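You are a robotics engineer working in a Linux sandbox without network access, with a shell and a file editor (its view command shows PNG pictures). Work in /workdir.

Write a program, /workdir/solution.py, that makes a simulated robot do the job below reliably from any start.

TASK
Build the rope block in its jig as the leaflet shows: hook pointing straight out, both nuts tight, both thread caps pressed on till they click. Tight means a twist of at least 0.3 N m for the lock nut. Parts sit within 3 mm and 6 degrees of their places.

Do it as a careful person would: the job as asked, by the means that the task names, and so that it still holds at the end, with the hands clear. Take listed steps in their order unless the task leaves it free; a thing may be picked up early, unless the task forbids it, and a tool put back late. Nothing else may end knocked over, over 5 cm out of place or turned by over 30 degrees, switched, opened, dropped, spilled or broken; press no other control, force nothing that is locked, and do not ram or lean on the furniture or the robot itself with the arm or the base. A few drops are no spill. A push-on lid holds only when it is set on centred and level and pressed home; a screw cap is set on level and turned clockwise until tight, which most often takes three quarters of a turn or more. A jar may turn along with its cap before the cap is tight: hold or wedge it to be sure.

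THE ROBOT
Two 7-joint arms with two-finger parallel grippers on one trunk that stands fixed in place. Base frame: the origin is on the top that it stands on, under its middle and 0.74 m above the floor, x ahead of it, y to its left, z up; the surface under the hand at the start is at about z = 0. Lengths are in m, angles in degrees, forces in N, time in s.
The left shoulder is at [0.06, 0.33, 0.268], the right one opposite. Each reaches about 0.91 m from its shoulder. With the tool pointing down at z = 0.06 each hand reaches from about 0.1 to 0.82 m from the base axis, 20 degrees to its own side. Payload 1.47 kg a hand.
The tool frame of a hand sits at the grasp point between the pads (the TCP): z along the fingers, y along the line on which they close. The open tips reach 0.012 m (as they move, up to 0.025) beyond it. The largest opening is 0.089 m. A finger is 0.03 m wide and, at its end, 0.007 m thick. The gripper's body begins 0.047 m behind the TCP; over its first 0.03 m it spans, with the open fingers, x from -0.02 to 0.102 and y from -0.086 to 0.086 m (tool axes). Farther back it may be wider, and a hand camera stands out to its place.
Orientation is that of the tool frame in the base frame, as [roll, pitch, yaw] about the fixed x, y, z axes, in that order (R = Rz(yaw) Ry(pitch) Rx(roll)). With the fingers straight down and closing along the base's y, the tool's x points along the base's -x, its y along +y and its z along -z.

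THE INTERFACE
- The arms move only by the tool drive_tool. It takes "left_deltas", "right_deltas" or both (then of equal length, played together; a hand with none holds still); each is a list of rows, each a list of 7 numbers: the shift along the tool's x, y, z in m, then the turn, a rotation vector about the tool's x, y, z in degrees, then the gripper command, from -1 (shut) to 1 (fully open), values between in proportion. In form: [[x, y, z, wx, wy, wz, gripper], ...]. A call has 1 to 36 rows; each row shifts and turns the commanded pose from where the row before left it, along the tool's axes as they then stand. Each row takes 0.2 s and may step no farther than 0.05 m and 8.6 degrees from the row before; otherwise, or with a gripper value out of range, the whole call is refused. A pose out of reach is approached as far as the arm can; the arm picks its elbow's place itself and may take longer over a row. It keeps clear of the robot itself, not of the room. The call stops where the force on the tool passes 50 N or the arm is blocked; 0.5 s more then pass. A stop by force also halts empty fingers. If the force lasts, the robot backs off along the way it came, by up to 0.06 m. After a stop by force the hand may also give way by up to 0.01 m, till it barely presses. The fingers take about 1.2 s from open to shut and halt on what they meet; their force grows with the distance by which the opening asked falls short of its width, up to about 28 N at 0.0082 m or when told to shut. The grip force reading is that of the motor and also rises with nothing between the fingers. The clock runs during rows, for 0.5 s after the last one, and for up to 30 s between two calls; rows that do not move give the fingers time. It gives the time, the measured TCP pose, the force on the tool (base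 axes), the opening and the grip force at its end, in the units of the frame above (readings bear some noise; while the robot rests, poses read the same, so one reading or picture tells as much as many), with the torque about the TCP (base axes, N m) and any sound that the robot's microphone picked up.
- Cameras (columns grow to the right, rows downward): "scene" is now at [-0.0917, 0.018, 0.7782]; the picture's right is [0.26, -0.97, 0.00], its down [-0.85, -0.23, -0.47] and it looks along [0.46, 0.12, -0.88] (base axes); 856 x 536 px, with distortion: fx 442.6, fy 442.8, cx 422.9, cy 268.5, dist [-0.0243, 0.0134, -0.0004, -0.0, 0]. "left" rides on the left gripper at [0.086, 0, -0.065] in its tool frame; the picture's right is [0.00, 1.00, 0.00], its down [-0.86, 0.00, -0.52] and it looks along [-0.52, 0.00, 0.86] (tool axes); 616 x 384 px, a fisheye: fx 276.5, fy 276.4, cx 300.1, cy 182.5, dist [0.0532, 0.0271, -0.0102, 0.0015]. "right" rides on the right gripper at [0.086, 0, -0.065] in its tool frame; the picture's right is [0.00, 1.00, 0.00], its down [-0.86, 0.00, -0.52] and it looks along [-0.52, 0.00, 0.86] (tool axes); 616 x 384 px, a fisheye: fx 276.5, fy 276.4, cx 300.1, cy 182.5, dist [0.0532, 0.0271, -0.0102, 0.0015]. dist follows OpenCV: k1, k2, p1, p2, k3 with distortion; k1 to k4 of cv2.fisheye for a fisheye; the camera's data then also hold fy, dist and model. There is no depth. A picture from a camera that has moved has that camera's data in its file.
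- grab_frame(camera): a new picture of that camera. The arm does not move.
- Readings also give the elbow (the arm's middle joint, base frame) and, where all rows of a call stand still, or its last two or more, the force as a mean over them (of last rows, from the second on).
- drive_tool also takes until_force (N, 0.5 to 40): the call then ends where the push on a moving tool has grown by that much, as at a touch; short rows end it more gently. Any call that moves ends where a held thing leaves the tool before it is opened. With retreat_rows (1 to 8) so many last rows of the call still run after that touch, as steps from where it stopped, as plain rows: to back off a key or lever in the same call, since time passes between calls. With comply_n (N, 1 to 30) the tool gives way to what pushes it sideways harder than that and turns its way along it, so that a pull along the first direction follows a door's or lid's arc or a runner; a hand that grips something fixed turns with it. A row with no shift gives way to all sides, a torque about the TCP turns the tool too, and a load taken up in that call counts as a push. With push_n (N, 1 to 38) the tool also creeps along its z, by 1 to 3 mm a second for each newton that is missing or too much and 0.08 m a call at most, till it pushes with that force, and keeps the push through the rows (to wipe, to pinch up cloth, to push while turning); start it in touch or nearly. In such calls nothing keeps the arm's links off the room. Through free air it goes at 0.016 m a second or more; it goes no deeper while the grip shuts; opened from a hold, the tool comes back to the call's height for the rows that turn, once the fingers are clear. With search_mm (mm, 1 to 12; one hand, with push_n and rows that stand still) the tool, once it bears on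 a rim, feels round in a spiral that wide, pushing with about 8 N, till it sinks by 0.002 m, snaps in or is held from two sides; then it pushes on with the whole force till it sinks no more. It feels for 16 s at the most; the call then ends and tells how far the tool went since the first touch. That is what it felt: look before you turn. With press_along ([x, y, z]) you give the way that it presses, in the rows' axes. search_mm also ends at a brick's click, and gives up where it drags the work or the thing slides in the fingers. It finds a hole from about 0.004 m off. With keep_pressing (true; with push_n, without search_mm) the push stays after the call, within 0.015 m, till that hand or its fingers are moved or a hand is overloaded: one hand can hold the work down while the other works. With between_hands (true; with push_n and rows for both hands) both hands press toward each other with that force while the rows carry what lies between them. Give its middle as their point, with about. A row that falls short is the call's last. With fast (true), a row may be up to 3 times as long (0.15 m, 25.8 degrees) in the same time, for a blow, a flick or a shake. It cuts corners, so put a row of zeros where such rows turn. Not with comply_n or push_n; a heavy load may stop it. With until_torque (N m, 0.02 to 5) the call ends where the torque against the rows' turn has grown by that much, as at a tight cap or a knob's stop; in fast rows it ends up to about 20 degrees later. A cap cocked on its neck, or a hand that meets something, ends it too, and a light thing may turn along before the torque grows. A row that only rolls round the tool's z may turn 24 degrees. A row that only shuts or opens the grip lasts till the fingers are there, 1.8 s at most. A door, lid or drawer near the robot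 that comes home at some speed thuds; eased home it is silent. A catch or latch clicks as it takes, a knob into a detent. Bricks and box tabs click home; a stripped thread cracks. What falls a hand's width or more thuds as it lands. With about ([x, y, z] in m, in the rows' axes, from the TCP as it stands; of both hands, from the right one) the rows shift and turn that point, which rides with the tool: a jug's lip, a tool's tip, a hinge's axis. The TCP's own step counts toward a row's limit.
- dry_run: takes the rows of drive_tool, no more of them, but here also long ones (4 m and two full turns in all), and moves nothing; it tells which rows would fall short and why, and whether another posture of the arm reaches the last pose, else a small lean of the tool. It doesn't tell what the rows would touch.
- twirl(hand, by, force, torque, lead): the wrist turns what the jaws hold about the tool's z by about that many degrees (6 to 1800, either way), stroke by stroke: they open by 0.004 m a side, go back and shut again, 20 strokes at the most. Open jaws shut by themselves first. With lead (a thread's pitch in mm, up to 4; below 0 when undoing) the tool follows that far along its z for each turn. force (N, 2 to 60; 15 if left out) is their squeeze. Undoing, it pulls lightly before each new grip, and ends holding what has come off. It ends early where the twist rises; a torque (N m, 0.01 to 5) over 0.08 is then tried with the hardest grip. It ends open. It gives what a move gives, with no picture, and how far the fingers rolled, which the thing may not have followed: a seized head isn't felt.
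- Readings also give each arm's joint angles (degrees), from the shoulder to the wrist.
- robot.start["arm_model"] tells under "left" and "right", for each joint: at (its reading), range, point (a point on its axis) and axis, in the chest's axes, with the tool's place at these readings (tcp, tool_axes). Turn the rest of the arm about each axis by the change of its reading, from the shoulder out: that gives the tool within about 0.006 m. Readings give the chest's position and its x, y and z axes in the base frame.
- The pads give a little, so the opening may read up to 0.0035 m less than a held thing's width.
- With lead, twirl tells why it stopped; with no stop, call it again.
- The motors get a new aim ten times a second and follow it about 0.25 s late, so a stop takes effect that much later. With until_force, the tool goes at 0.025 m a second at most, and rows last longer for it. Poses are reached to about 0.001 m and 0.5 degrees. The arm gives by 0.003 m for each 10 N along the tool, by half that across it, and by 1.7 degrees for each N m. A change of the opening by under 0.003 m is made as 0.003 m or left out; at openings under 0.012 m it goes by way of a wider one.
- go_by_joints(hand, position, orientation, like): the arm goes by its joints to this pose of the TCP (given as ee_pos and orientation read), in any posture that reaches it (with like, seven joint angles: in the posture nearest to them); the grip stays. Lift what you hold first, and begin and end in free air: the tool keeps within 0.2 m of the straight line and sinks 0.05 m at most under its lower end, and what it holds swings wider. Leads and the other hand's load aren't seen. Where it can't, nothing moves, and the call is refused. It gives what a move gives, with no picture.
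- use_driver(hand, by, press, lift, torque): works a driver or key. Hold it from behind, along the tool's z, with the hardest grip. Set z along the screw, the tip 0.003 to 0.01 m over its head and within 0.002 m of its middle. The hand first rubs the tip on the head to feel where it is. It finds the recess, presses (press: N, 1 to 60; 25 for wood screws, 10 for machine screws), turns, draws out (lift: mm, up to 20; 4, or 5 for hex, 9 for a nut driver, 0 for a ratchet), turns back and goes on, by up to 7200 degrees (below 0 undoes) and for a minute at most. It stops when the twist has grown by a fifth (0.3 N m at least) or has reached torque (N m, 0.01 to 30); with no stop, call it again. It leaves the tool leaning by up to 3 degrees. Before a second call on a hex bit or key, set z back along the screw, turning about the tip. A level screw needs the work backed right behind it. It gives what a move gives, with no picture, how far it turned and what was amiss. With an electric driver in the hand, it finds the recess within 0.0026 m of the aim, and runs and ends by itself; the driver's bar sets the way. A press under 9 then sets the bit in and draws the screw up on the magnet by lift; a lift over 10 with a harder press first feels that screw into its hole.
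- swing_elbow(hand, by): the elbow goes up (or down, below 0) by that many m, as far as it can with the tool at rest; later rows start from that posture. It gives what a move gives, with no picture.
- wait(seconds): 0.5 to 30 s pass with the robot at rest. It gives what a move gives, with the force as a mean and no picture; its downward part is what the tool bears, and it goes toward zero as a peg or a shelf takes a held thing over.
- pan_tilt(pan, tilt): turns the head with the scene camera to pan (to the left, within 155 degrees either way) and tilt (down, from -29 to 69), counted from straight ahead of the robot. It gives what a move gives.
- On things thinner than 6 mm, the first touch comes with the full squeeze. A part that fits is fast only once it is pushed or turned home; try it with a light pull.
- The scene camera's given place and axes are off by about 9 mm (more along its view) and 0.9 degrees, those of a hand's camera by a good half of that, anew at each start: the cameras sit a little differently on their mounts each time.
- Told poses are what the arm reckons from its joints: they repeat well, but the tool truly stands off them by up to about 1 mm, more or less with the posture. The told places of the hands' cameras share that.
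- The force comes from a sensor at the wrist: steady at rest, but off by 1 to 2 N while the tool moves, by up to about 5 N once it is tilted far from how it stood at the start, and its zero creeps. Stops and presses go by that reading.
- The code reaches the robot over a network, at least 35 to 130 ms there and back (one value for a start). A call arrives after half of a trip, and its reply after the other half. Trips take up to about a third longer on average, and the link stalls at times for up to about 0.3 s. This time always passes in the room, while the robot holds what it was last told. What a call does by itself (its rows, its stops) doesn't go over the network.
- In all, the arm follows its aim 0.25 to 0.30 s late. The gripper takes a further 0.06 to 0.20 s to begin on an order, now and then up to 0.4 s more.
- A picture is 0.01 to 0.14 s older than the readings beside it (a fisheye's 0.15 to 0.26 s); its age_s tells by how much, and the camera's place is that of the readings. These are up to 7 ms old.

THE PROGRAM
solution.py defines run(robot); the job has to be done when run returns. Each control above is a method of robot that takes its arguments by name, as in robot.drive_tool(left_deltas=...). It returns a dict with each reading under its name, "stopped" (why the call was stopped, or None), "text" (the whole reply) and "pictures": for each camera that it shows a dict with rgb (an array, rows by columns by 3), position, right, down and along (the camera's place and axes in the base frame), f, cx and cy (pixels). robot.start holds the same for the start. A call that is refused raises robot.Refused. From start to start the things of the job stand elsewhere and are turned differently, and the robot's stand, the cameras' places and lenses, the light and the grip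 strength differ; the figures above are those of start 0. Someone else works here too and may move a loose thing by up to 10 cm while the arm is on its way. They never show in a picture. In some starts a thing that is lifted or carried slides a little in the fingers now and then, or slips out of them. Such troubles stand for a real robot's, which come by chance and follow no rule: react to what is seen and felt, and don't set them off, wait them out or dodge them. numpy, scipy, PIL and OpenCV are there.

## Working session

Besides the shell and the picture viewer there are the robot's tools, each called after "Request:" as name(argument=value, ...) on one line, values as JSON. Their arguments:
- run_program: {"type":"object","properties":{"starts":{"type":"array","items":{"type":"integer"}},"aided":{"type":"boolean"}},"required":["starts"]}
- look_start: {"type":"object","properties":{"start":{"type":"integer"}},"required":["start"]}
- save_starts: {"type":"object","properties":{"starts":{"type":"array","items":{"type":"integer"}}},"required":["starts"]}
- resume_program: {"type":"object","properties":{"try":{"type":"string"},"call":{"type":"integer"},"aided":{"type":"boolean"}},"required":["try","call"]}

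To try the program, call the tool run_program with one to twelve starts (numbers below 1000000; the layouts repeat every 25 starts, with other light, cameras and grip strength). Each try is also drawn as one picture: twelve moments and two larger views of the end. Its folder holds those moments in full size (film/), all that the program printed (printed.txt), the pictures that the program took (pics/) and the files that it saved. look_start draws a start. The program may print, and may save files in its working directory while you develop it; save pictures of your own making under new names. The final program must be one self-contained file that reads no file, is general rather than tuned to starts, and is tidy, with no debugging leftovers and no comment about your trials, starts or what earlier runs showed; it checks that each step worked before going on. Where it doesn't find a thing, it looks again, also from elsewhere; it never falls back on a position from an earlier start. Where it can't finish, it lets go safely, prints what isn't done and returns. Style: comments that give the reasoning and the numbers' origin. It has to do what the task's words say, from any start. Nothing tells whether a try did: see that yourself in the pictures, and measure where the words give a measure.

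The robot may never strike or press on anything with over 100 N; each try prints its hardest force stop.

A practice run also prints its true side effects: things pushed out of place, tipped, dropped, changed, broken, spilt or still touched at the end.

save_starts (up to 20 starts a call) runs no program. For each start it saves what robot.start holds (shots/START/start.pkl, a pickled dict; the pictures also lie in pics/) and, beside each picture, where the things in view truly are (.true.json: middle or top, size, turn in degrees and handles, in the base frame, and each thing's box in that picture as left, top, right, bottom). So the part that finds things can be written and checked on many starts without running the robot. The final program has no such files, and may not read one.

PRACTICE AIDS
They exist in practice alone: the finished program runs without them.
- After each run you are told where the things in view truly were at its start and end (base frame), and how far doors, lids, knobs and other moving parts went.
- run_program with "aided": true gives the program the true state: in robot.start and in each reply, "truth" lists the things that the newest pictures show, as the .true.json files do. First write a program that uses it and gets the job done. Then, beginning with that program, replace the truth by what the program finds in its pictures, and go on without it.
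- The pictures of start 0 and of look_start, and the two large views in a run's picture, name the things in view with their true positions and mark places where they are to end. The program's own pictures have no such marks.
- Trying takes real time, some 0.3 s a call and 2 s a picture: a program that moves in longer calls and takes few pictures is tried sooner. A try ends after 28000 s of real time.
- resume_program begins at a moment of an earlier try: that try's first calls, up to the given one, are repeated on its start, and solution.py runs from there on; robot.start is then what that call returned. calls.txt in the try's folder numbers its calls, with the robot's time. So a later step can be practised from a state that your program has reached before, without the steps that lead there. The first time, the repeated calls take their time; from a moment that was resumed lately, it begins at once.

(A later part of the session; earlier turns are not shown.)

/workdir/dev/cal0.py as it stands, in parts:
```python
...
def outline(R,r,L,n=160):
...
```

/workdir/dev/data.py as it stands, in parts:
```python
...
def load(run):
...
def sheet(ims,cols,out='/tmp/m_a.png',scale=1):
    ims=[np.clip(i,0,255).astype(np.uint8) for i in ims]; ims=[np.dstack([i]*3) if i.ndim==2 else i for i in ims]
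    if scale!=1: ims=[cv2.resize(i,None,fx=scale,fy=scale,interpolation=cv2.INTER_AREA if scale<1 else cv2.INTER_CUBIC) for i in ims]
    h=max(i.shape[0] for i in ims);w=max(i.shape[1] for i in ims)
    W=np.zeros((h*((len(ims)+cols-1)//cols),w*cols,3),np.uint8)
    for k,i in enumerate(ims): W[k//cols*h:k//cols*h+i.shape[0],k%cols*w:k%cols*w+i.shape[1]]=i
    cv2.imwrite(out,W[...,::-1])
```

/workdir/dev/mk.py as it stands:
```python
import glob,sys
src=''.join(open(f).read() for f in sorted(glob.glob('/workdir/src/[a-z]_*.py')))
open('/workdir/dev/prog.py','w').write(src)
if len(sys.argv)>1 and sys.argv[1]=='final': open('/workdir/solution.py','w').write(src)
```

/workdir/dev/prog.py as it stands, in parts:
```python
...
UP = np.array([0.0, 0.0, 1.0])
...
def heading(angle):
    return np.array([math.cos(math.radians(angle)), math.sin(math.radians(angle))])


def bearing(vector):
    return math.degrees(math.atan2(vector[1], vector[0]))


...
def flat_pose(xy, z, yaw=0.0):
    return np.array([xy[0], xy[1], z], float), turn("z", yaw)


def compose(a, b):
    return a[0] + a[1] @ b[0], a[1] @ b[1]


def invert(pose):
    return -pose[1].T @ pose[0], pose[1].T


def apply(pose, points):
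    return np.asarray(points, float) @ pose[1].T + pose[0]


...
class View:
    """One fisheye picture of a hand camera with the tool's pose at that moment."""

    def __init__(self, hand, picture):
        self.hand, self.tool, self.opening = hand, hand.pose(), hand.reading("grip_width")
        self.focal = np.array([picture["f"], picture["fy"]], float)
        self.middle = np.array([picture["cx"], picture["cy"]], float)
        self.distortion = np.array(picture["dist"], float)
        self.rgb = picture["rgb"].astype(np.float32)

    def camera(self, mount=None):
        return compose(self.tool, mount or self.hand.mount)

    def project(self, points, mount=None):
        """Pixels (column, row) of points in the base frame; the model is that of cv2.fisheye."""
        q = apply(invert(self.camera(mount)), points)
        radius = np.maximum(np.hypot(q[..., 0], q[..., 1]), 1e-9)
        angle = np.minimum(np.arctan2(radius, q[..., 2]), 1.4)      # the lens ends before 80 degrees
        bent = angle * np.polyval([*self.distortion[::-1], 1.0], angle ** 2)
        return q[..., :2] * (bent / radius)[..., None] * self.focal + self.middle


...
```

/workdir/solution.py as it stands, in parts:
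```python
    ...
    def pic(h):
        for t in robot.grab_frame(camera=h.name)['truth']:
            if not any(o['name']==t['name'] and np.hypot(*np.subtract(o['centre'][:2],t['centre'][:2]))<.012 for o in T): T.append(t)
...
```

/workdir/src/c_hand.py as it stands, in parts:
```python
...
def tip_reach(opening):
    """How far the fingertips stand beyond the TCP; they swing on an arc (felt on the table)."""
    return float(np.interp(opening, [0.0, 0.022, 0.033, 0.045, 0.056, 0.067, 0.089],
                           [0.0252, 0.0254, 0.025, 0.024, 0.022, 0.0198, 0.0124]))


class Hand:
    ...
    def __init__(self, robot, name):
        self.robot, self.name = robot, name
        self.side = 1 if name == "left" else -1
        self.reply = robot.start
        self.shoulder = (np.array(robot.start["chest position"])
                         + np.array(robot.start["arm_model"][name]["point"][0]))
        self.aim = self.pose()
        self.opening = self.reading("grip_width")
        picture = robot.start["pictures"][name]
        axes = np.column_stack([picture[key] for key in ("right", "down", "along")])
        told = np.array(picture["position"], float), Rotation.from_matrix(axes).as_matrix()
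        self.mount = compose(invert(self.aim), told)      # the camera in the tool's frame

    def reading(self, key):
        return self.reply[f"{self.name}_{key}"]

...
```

View /tmp/m_a.png

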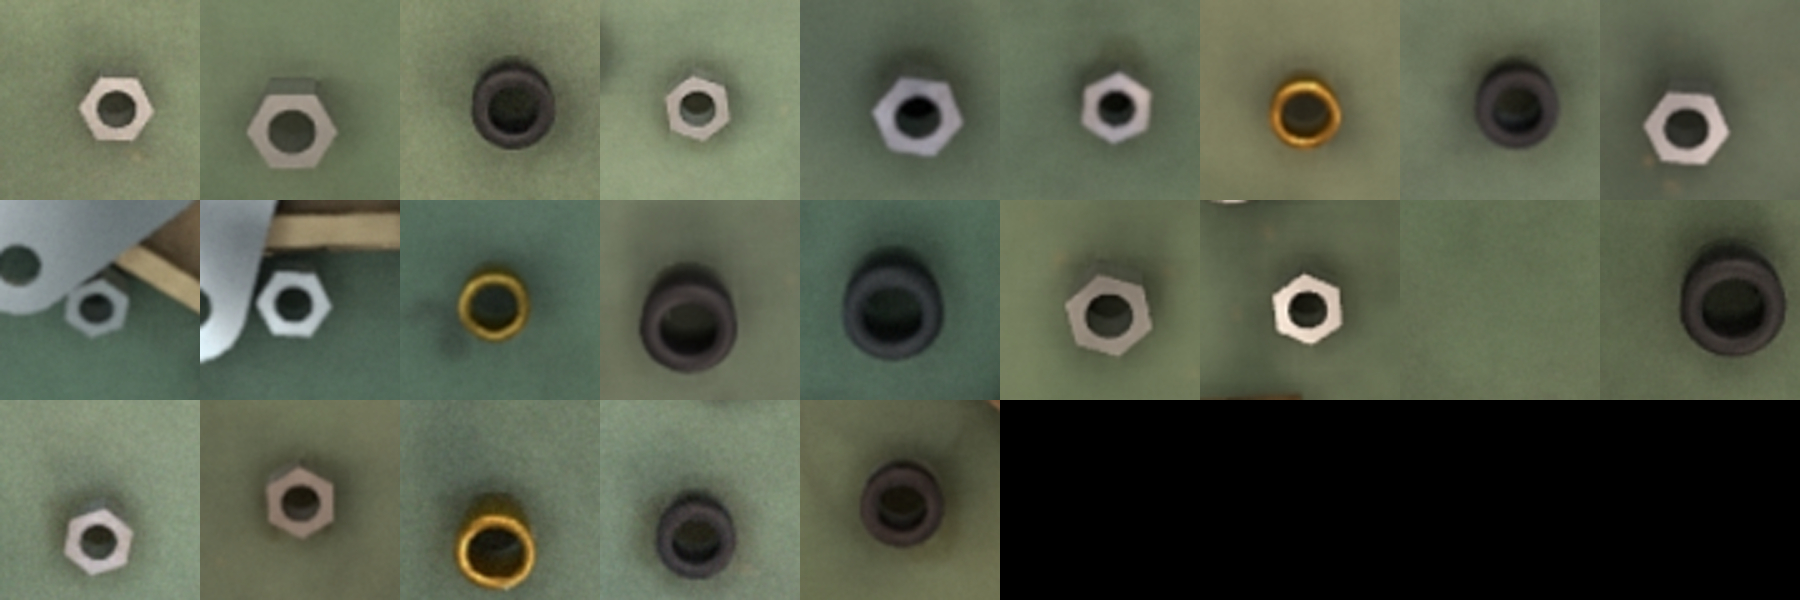

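```bash
cd /workdir/src; cat > b_view.py <<'EOF'


# --------------------------------------------------------------------------
# Pictures
# --------------------------------------------------------------------------

def finger_boxes(opening):
    """Both fingers as boxes in the tool's frame (low corner, high corner).

    Seen by the hand's own camera, a finger is 8 mm thick for its last 17 mm and 12 mm
    up to 42 mm; above that its links flare out to the body.
    """
    tip, inner = tip_reach(opening), opening / 2
    boxes = []
    for low, high, thickness in ((0, 0.017, 0.008), (0.017, 0.042, 0.012),
                                 (0.042, 0.054, 0.024), (0.054, 0.072, 0.042)):
        outer = min(inner + thickness, 0.086)
        boxes.append(((-0.0155, inner, tip - high), (0.0155, outer, tip - low)))
        boxes.append(((-0.0155, -outer, tip - high), (0.0155, -inner, tip - low)))
    return boxes


def box_points(low, high, spacing):
    """Points on the surface of a box, about `spacing` apart."""
    axes = [np.linspace(a, b, max(2, math.ceil((b - a) / spacing) + 1)) for a, b in zip(low, high)]
    grid = np.stack(np.meshgrid(*axes), -1).reshape(-1, 3)
    return grid[(np.isclose(grid, low) | np.isclose(grid, high)).any(1)]


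def sample(image, pixels):
    """The image's values at pixels given as (..., 2); beyond the border, the border's."""
    at = pixels.reshape(len(pixels), -1, 2).astype(np.float32)
    values = cv2.remap(image, at, None, cv2.INTER_LINEAR, borderMode=cv2.BORDER_REPLICATE)
    return values.reshape(pixels.shape[:-1] + image.shape[2:])


class View:
    """One fisheye picture of a hand camera with the tool's pose at that moment."""

    def __init__(self, hand, picture):
        self.hand, self.tool, self.opening = hand, hand.pose(), hand.reading("grip_width")
        self.focal = np.array([picture["f"], picture["fy"]], float)
        self.middle = np.array([picture["cx"], picture["cy"]], float)
        self.distortion = np.array(picture["dist"], float)
        self.rgb = cv2.GaussianBlur(picture["rgb"].astype(np.float32), (0, 0), 0.7)
        self.tone = self.against_table()

    def camera(self, mount=None):
        return compose(self.tool, mount or self.hand.mount)

    def project(self, points, mount=None):
        """Pixels (column, row) of points in the base frame; the model is that of cv2.fisheye."""
        q = apply(invert(self.camera(mount)), points)
        radius = np.maximum(np.hypot(q[..., 0], q[..., 1]), 1e-9)
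        angle = np.minimum(np.arctan2(radius, q[..., 2]), 1.4)      # the lens ends before 80 degrees
        bent = angle * np.polyval([*self.distortion[::-1], 1.0], angle ** 2)
        return q[..., :2] * (bent / radius)[..., None] * self.focal + self.middle

    def against_table(self):
        """The picture divided by the table's colour around each place.

        Exposure, colour cast and shading differ from camera to camera; this way the green
        table reads (1, 1, 1) everywhere and every part has a fixed colour.
        """
        rgb = self.rgb + 4.0                                       # keeps black pixels finite
        red, blue = np.log(rgb[..., 0] / rgb[..., 1]), np.log(rgb[..., 2] / rgb[..., 1])
        # Only the ground in front of the robot is sampled, since the wall is greenish too.
        ground = np.stack(np.meshgrid(np.arange(0, 0.75, 0.005), np.arange(-0.4, 0.45, 0.005), [0.0]), -1)
        column, row = np.round(self.project(ground.reshape(-1, 3))).astype(int).T
        seen = (row >= 0) & (row < rgb.shape[0]) & (column >= 0) & (column < rgb.shape[1])
        a, b = red[row[seen], column[seen]], blue[row[seen], column[seen]]
        green = (a + b < -0.18) & (a < 0.12) & (b > -0.6)
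        if green.sum() > 150:
            self.hand.table_hue = np.median(a[green]), np.median(b[green])
        a, b = self.hand.table_hue
        table = (np.hypot(red - a, blue - b) < 0.07) & (rgb[..., 1] > 45)
        small = [cv2.resize(image.astype(np.float32), None, fx=0.125, fy=0.125, interpolation=cv2.INTER_AREA)
                 for image in (table * rgb[..., 1], table)]
        overall = small[0].sum() / small[1].sum() if table.any() else 125.0
        light, weight = (cv2.GaussianBlur(image, (0, 0), 3) for image in small)
        level = cv2.resize((light + 0.01 * overall) / (weight + 0.01), rgb.shape[1::-1])
        return rgb / (level[..., None] * np.exp([a, 0.0, b]).astype(np.float32))

    def unhidden(self, solids=(), margin=3):
        """Mask of the pixels that neither the fingers nor the given convex point sets cover."""
        mask = np.zeros(self.rgb.shape[:2], np.uint8)
        fingers = [apply(self.tool, box_points(*box, 0.015)) for box in finger_boxes(self.opening)]
        for points in [*fingers, *solids]:
            cv2.fillConvexPoly(mask, cv2.convexHull(np.round(self.project(points)).astype(np.int32)), 1)
        mask = cv2.dilate(mask, np.ones((2 * margin + 1,) * 2, np.uint8))
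        mask[:3], mask[-40:], mask[:, :25], mask[:, -25:] = 1, 1, 1, 1   # the rim, and the hand's body
        return (1 - mask).astype(np.float32)

    def edges_near(self, pixels, normals, window):
        """Offset along each normal to the nearest strong colour edge, and that edge's strength."""
        steps = np.arange(-2.5 * window, 2.5 * window + 0.1, 0.25)
        along = normals[:, ::-1] * [1, -1]
        line = pixels[:, None] + normals[:, None] * steps[:, None]
        slope = sum(sample(self.rgb, line + (k * along + 0.5 * normals)[:, None])
                    - sample(self.rgb, line + (k * along - 0.5 * normals)[:, None]) for k in (-1, 0, 1))
        slope = np.linalg.norm(slope, axis=-1) / 3
        peak = np.zeros_like(slope, bool)
        peak[:, 1:-1] = (slope[:, 1:-1] >= slope[:, :-2]) & (slope[:, 1:-1] >= slope[:, 2:])
        merit = peak * np.sqrt(slope) * np.exp(-0.5 * (steps / window) ** 2)
        best = np.clip(merit.argmax(1), 2, len(steps) - 3)
        before, top, after = (slope[np.arange(len(best)), best + k] for k in (-2, 0, 2))
        fine = np.clip(0.25 * (after - before) / np.maximum(2 * top - before - after, 1e-6), -0.25, 0.25)
        return steps[best] + fine, top * peak.any(1)


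def fit_edges(views, masks, outline, place, spread, windows=(4.0, 2.0, 1.2, 1.0)):
    """Fits a shape's edges to pictures.

    `place(x)` gives the shape's pose and the camera's mount (None for the known one) for the
    unknowns x, which start at 0 and are expected within `spread`. `outline(eye)` gives edge
    points and tangents in the shape's frame for a camera at `eye`. Returns x and the share
    of the edge points that found an edge within a pixel.
    """
    spread = np.array(spread, float)
    x = np.zeros(len(spread))
    for window in windows:
        marks = []
        pose, mount = place(x)
        for view, mask in zip(views, masks):
            points, tangents = outline(apply(invert(pose), view.camera(mount)[0]))
            pixels = view.project(apply(pose, points), mount)
            along = view.project(apply(pose, points + 1e-4 * tangents), mount) - pixels
            normals = along[:, ::-1] * [1, -1] / (np.linalg.norm(along, axis=1)[:, None] + 1e-12)
            keep = sample(mask, pixels) > 0.5
            if keep.any():
                offset, strength = view.edges_near(pixels[keep], normals[keep], window)
                # Grain gives slopes up to about 3 grey levels a pixel; 12 is a clean edge.
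                marks.append((view, points[keep], pixels[keep] + offset[:, None] * normals[keep],
                              normals[keep], np.clip((strength - 3) / 9, 0, 1)))
        if not marks:
            return x, 0.0
        weights = np.concatenate([mark[4] for mark in marks])

        def misses(scaled):
            pose, mount = place(scaled * spread)
            return np.concatenate([((view.project(apply(pose, points), mount) - found) * normals).sum(1)
                                   for view, points, found, normals, _ in marks])

        x = spread * least_squares(lambda scaled: np.r_[misses(scaled) * weights, 0.5 * scaled], x / spread,
                                   loss="cauchy", f_scale=0.4 * window, diff_step=None, max_nfev=15).x
    return x, float(np.mean((np.abs(misses(x / spread)) < 1.0) & (weights > 0.15)))
EOF
python3 - <<'EOF'
import re
s=open('/workdir/src/c_hand.py').read()
s=s.replace("""        self.mount = compose(invert(self.aim), told)      # the camera in the tool's frame
""","""        self.mount = compose(invert(self.aim), told)      # the camera in the tool's frame
        self.table_hue = (-0.15, -0.22)                   # log of red and of blue over green
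""")
open('/workdir/src/c_hand.py','w').write(s)
EOF
cat > d_parts.py <<'EOF'


# --------------------------------------------------------------------------
# The parts' shapes. Each has its origin on the underside, in the middle of its (main) hole;
# x runs toward a plate's small hole, the hook's bend or a flat of the nut.
# --------------------------------------------------------------------------

PIN_GAP = 0.046
BIG_END, SMALL_END = 0.029, 0.015       # radii of the plates' teardrop


def circle(radius, z, x=0.0, count=36):
    """Points and tangents of a level circle; the tangents run counter-clockwise."""
    angle = (np.arange(count) + 0.5) * 2 * np.pi / count
    out = np.column_stack([np.cos(angle), np.sin(angle), 0 * angle])
    return out * radius + [x, 0, z], np.cross(UP, out)


def polygon(corners, z, spacing):
    """Evenly spaced points and tangents along a closed level polygon."""
    closed = np.vstack([corners, corners[:1]])
    length = np.r_[0, np.cumsum(np.linalg.norm(np.diff(closed, axis=0), axis=1))]
    count = round(length[-1] / spacing)
    at = (np.arange(count) + 0.5) * length[-1] / count
    here, ahead = (np.column_stack([*(np.interp(s, length, c) for c in closed.T), 0 * at + z])
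                   for s in (at, at + 1e-5))
    return here, (ahead - here) / np.linalg.norm(ahead - here, axis=1)[:, None]


def teardrop(grow=0.0):
    """Corners of the plates' outline, counter-clockwise."""
    flank = math.degrees(math.acos((BIG_END - SMALL_END) / PIN_GAP))
    big = [(BIG_END + grow) * heading(a) for a in np.linspace(flank, 360 - flank, 60)]
    small = [(SMALL_END + grow) * heading(a) + [PIN_GAP, 0] for a in np.linspace(-flank, flank, 30)]
    return np.array(big + small)


def joined(*edges):
    return np.vstack([edge[0] for edge in edges]), np.vstack([edge[1] for edge in edges])


def silhouette(top_edge, height, eye):
    """The outer edge of an upright prism: its top rim where the wall faces away from the
    camera and its bottom rim where the wall is seen."""
    points, tangents = top_edge
    facing = (np.cross(tangents, UP) * (eye - points)).sum(1) > 0
    return points - np.outer(facing, height * UP), tangents
EOF
cd ../dev; python3 mk.py; cat > t2.py <<'EOF'
from data import *
import time
def calib(views,c,yaw,grow=0,windows=(10,6,3,1.5,1)):
    h=views[0].hand; m0=h.mount
    edge=polygon(teardrop(grow),.012,.002)
    def place(x): return flat_pose(c+x[6:8],0,yaw+x[8]),compose(m0,(x[:3],Rotation.from_rotvec(x[3:6],degrees=True).as_matrix()))
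    masks=[v.unhidden(margin=12) for v in views]
    x,q=fit_edges(views,masks,lambda eye:edge,place,[.005]*3+[1]*3+[.01,.01,5],windows)
    return x,q,place(x)
def calviews(V,name,T):
    t=[t for t in T if 'pinned' in t['name']][0]; c=np.array(t['centre'][:2])
    vs=[v for v in V[12:] if v.hand.name==name][:7]
    return vs,c-.016*heading(t['yaw']),t['yaw']
if __name__=='__main__':
  ims=[]
  for run in ('100','102','109','120','121','107'):
    H,V,T=load('019_start'+run)
    for n in H:
        vs,c,yaw=calviews(V,n,T); t0=time.time()
        x,q,(pose,mount)=calib(vs,c,yaw,.0007)
        print(run,n,np.round(x[:3]*1e3,1),x[3:6].round(2),np.round(x[6:8]*1e3,2),x[8].round(2),round(q,2),round(time.time()-t0,1))
        if run in('100','107'):
          for v in vs[1:6]:
            g=np.mgrid[.07:-.04:-.0003,.04:-.04:-.0003]; uv=v.project(apply(pose,np.dstack([g[0],g[1],0*g[0]+.012])),mount)
            im=cv2.remap(v.pic['rgb'],uv.astype(np.float32),None,cv2.INTER_CUBIC)
            for p in polygon(teardrop(),0,.003)[0]: cv2.circle(im,(int((.04-p[1])/.0003),int((.07-p[0])/.0003)),1,(0,255,255),-1)
            ims.append(im)
  sheet(ims,7)
EOF
python3 t2.py
```

```text
100 left [-4.8 -1.9  2.3] [-0.34  0.5  -0.1 ] [-0.63 -0.54] 0.09 0.84 0.2
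100 right [ 2.7 -2.2  5.5] [ 0.91 -0.02  0.07] [-0.37  0.12] 0.24 0.8 0.1
102 left [-0.5  4.8 -0.3] [ 0.35  0.11 -0.12] [-0.03  0.01] -0.08 0.85 0.1
102 right [ -0.4   3.  -14. ] [0.   0.58 0.29] [-0.51  0.93] -0.0 0.85 0.1
109 left [-0.7  0.1  1. ] [ 0.34  0.11 -0.37] [0.41 0.03] 0.16 0.83 0.1
109 right [-4.6 -0.4  3.5] [-0.18  0.31  0.8 ] [ 0.87 -0.45] 0.36 0.8 0.1
120 left [ 0.9 -4.1 -5.3] [-0.76  0.77 -0.03] [-0.11  0.14] 0.18 0.85 0.1
120 right [ 1.7 -1.6  4.7] [-0.57 -0.06  0.21] [-0.1  -0.14] -0.2 0.83 0.1
121 left [-6.6  0.7  8.8] [ 0.19 -0.1   0.6 ] [-0.64  0.11] 0.38 0.84 0.1
121 right [-0.1 -1.1  4.6] [ 0.14 -0.63  0.53] [-0.2  -0.02] 0.01 0.83 0.2
107 left [ 1.1 -7.8 -5.5] [0.03 0.01 0.08] [-0.05 -0.69] -0.09 0.83 0.1
107 right [0.2 1.6 3.2] [ 0.23 -0.17  0.43] [-0.38 -0.29] 0.06 0.8 0.1
```

View /tmp/m_a.png

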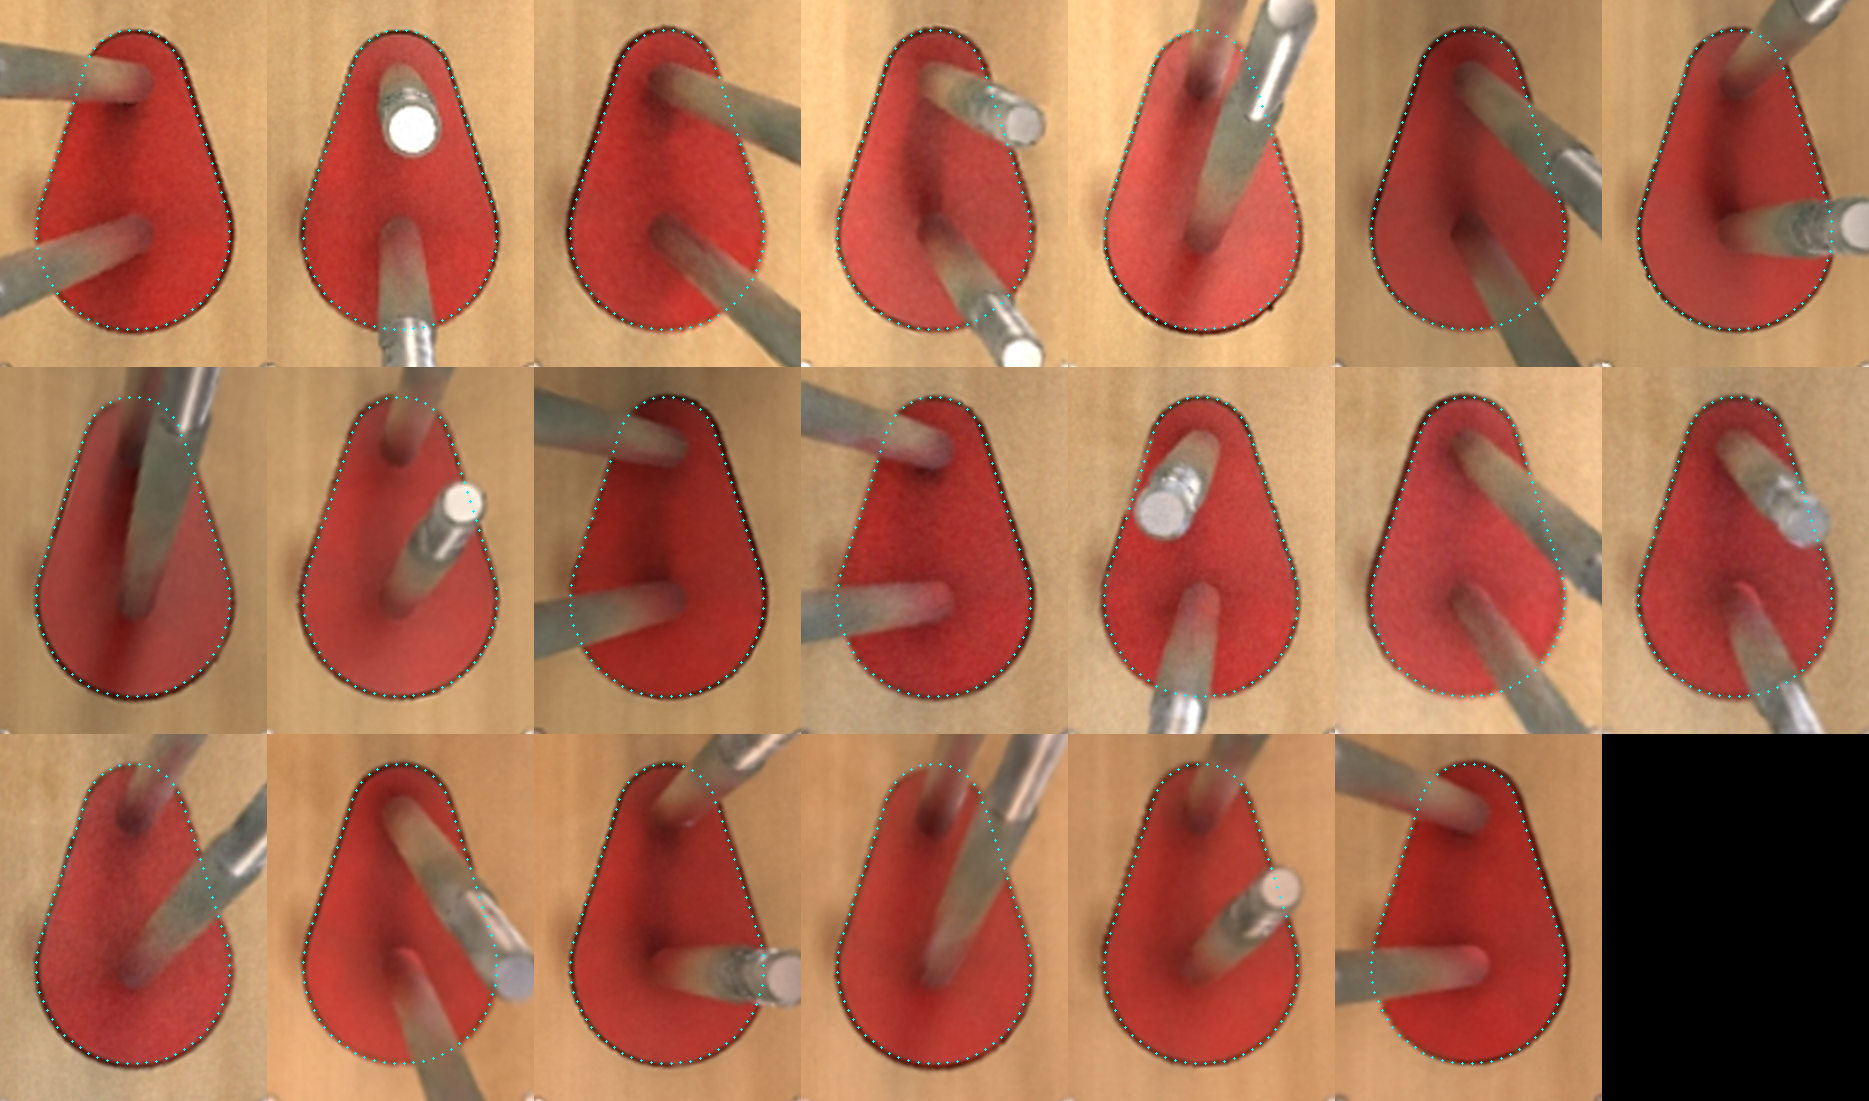

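```bash
cd /workdir/src; python3 - <<'EOF'
s=open('b_view.py').read()
a=s.index('def fit_edges'); 
s=s[:a]+'''def fit_edges(views, masks, outline, place, spread, windows=(4.0, 2.0, 1.2, 1.0)):
    """Fits a shape's edges to pictures.

    The unknowns x start at 0 and are expected within `spread`. `place(x)` gives the shape's
    pose and the camera's mount (None for the known one); `outline(x, eye)` gives edge points
    and tangents in the shape's frame for a camera at `eye`. Returns x and the share of the
    edge points that found an edge within a pixel.
    """
    spread = np.array(spread, float)
    x = np.zeros(len(spread))
    for window in windows:
        marks = []
        pose, mount = place(x)
        for view, mask in zip(views, masks):
            eye = apply(invert(pose), view.camera(mount)[0])
            points, tangents = outline(x, eye)
            pixels = view.project(apply(pose, points), mount)
            along = view.project(apply(pose, points + 1e-4 * tangents), mount) - pixels
            normals = along[:, ::-1] * [1, -1] / (np.linalg.norm(along, axis=1)[:, None] + 1e-12)
            keep = sample(mask, pixels) > 0.5
            if keep.any():
                offset, strength = view.edges_near(pixels[keep], normals[keep], window)
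                # Grain gives slopes up to about 3 grey levels a pixel; 12 is a clean edge.
                marks.append((view, eye, keep, pixels[keep] + offset[:, None] * normals[keep],
                              normals[keep], np.clip((strength - 3) / 9, 0, 1)))
        if not marks:
            return x, 0.0
        weights = np.concatenate([mark[-1] for mark in marks])

        def misses(x):
            pose, mount = place(x)
            return np.concatenate([
                ((view.project(apply(pose, outline(x, eye)[0][keep]), mount) - found) * normals).sum(1)
                for view, eye, keep, found, normals, _ in marks])

        x = spread * least_squares(lambda u: np.r_[misses(u * spread) * weights, 0.5 * u], x / spread,
                                   loss="cauchy", f_scale=0.4 * window, max_nfev=15).x
    return x, float(np.mean((np.abs(misses(x)) < 1.0) & (weights > 0.15)))
'''
open('b_view.py','w').write(s)
EOF
cd ../dev; python3 mk.py; cat > t3.py <<'EOF'
from data import *
from t2 import calviews
def pins(eye,low,r1=.006,r2=.005,r3=.004,zt=.096,zc=.095,gap=PIN_GAP):
    out=[]
    for x in (0,gap):
        d=eye[:2]-[PIN_GAP*(x>0),0]; dist=np.linalg.norm(d); a=bearing(d)
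        if dist>.012:
            for r,r0,z0,z1 in ((r1,.006,low+.008,.072),(r2,.005,.076,.093)):
                z=np.arange(z0,z1,.0025)
                for s in (1,-1):
                    e=heading(a+s*math.degrees(math.acos(r0/dist)))*r+[x,0]
                    out.append((np.column_stack([0*z+e[0],0*z+e[1],z]),np.outer(0*z+s,UP)))
        out.append(circle(r3,zt,x,16))
        p,t=circle(r2,zc,x,24); far=np.cross(t,UP)[:,:2]@d<0; out.append((p[far],t[far]))
    return joined(*out)
def calib(views,c,yaw,free=True):
    h=views[0].hand; m0=h.mount
    e=polygon(teardrop(.0007),.012,.002); n=np.cross(e[1],UP)
    def place(x): return flat_pose(c+x[6:8],0,yaw+x[8]),compose(m0,(x[:3],Rotation.from_rotvec(x[3:6],degrees=True).as_matrix()))
    masks=[v.unhidden(margin=12) for v in views]
    x,q=fit_edges(views,masks,lambda x,eye:(e[0]+n*x[9],e[1]),place,[.006]*3+[1]*3+[.01,.01,5,.0005],(12,6,3,1.5,1))
    pose,m0=place(x); c=pose[0][:2]; yaw+=x[8]; g=x[9]; x0=x
    masks=[v.unhidden(margin=12) for v in views]
    if free: ol=lambda x,eye:joined((e[0]+n*(g+x[9]),e[1]),pins(eye,.012,.006+x[10],.005+x[11],.004+x[12],.096+x[13],.095+x[14],PIN_GAP+x[15]))
    else: ol=lambda x,eye:joined((e[0]+n*(g+x[9]),e[1]),pins(eye,.012))
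    x,q=fit_edges(views,masks,ol,place,[.003]*3+[.5]*3+[.002,.002,1,.0005]+[.001]*6*free,(2,1.5,1,1))
    return x0,x,q,place(x)
if __name__=='__main__':
  ims=[]
  for run in ('100','102','109','120','121','107'):
    H,V,T=load('019_start'+run)
    for n in H:
        vs,c,yaw=calviews(V,n,T)
        x0,x,q,(pose,mount)=calib(vs,c,yaw)
        print(run,n[0],np.round(x0[:3]*1e3,1),np.round(x0[9]*1e3,2),'|',np.round(x[:3]*1e3,1),x[3:6].round(2),np.round(x[6:8]*1e3,2),x[8].round(2),np.round(x[9:]*1e3,2),round(q,2))
        if run in('100','107') and n=='left':
          for v in vs[1:7]:
            u,w=v.project(apply(pose,[.023,0,.08]),mount); s=3
            M=np.array([[s,0,210-s*u],[0,s,210-s*w]]); im=cv2.warpAffine(v.pic['rgb'],M,(420,420),flags=cv2.INTER_CUBIC)
            for p in v.project(apply(pose,pins(apply(invert(pose),v.camera(mount)[0]),.012)[0]),mount): cv2.circle(im,tuple(np.round(M@[*p,1]).astype(int)),1,(0,255,255),-1)
            ims.append(im)
  sheet(ims,4)
EOF
python3 t3.py
```

```text
100 l [-4.4 -1.7 -0.1] 0.69 | [-0.   0.3  0.3] [ 0.08 -0.    0.08] [0.03 0.02] -0.05 [-0.04 -0.01 -0.09 -0.28  0.83  0.04 -0.04] 0.92
100 r [ 2.8 -2.9  3. ] 0.69 | [-0.3  0.2  0.1] [ 0.07  0.08 -0.04] [-0.05  0.02] 0.07 [-0.01 -0.04 -0.09 -0.32  1.21  0.26 -0.07] 0.89
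102 l [-0.4  4.5 -2.3] 0.55 | [ 0.3 -0.  -0.2] [-0.   -0.07 -0.03] [0.05 0.03] 0.01 [ 0.03 -0.02 -0.09 -0.33  1.29  0.48 -0.16] 0.91
102 r [  0.2   2.7 -16.7] 0.69 | [-0.   0.4  0.3] [0.11 0.01 0.02] [-0.06  0.01] -0.01 [-0.04 -0.03 -0.02 -0.31  0.66 -0.1  -0.03] 0.92
109 l [-1.  -0.8 -1.5] 0.62 | [-0.5  0.2 -0. ] [0.05 0.1  0.04] [-0.08 -0.03] 0.07 [ 0.    0.01 -0.04 -0.32  0.96  0.34 -0.1 ] 0.91
109 r [-3.7 -1.9  0.7] 0.69 | [0.4 0.2 0.2] [ 0.04 -0.1  -0.03] [-0.07 -0.02] 0.01 [-0.02  0.01 -0.1  -0.25  1.21  0.24  0.06] 0.89
120 l [ 1.4 -4.2 -7.9] 0.69 | [-0.   0.4  0.3] [0.09 0.01 0.03] [-0.04  0.03] 0.01 [-0.04 -0.01 -0.09 -0.3   0.96  0.23 -0.05] 0.9
120 r [ 2.2 -1.5  2.3] 0.59 | [-0.1 -0.1  0.1] [-0.01  0.03 -0.04] [-0.02 -0.01] 0.05 [-0.01 -0.   -0.04 -0.27  0.91  0.17 -0.03] 0.9
121 l [-5.9  0.1  6.4] 0.66 | [-0.4  0.1  0. ] [0.02 0.09 0.01] [0.04 0.04] 0.09 [-0.01 -0.01 -0.13 -0.25  0.91  0.07  0.03] 0.91
121 r [-0.7 -1.3  1.8] 0.7 | [-0.1  0.3  0.1] [0.09 0.01 0.02] [0.01 0.  ] -0.05 [-0.02 -0.02 -0.16 -0.35  0.96  0.43 -0.  ] 0.91
107 l [ 1.5 -7.8 -8.1] 0.7 | [0.2 0.2 0.3] [ 0.05 -0.03 -0.01] [-0.05  0.07] 0.02 [-0.05 -0.01 -0.17 -0.28  1.08  0.44 -0.08] 0.9
107 r [1.  1.4 0.5] 0.69 | [-0.  -0.3 -0. ] [-0.09  0.01 -0.02] [-0.    0.03] 0.05 [ 0.    0.01 -0.03 -0.3   1.11  0.34 -0.02] 0.91
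```

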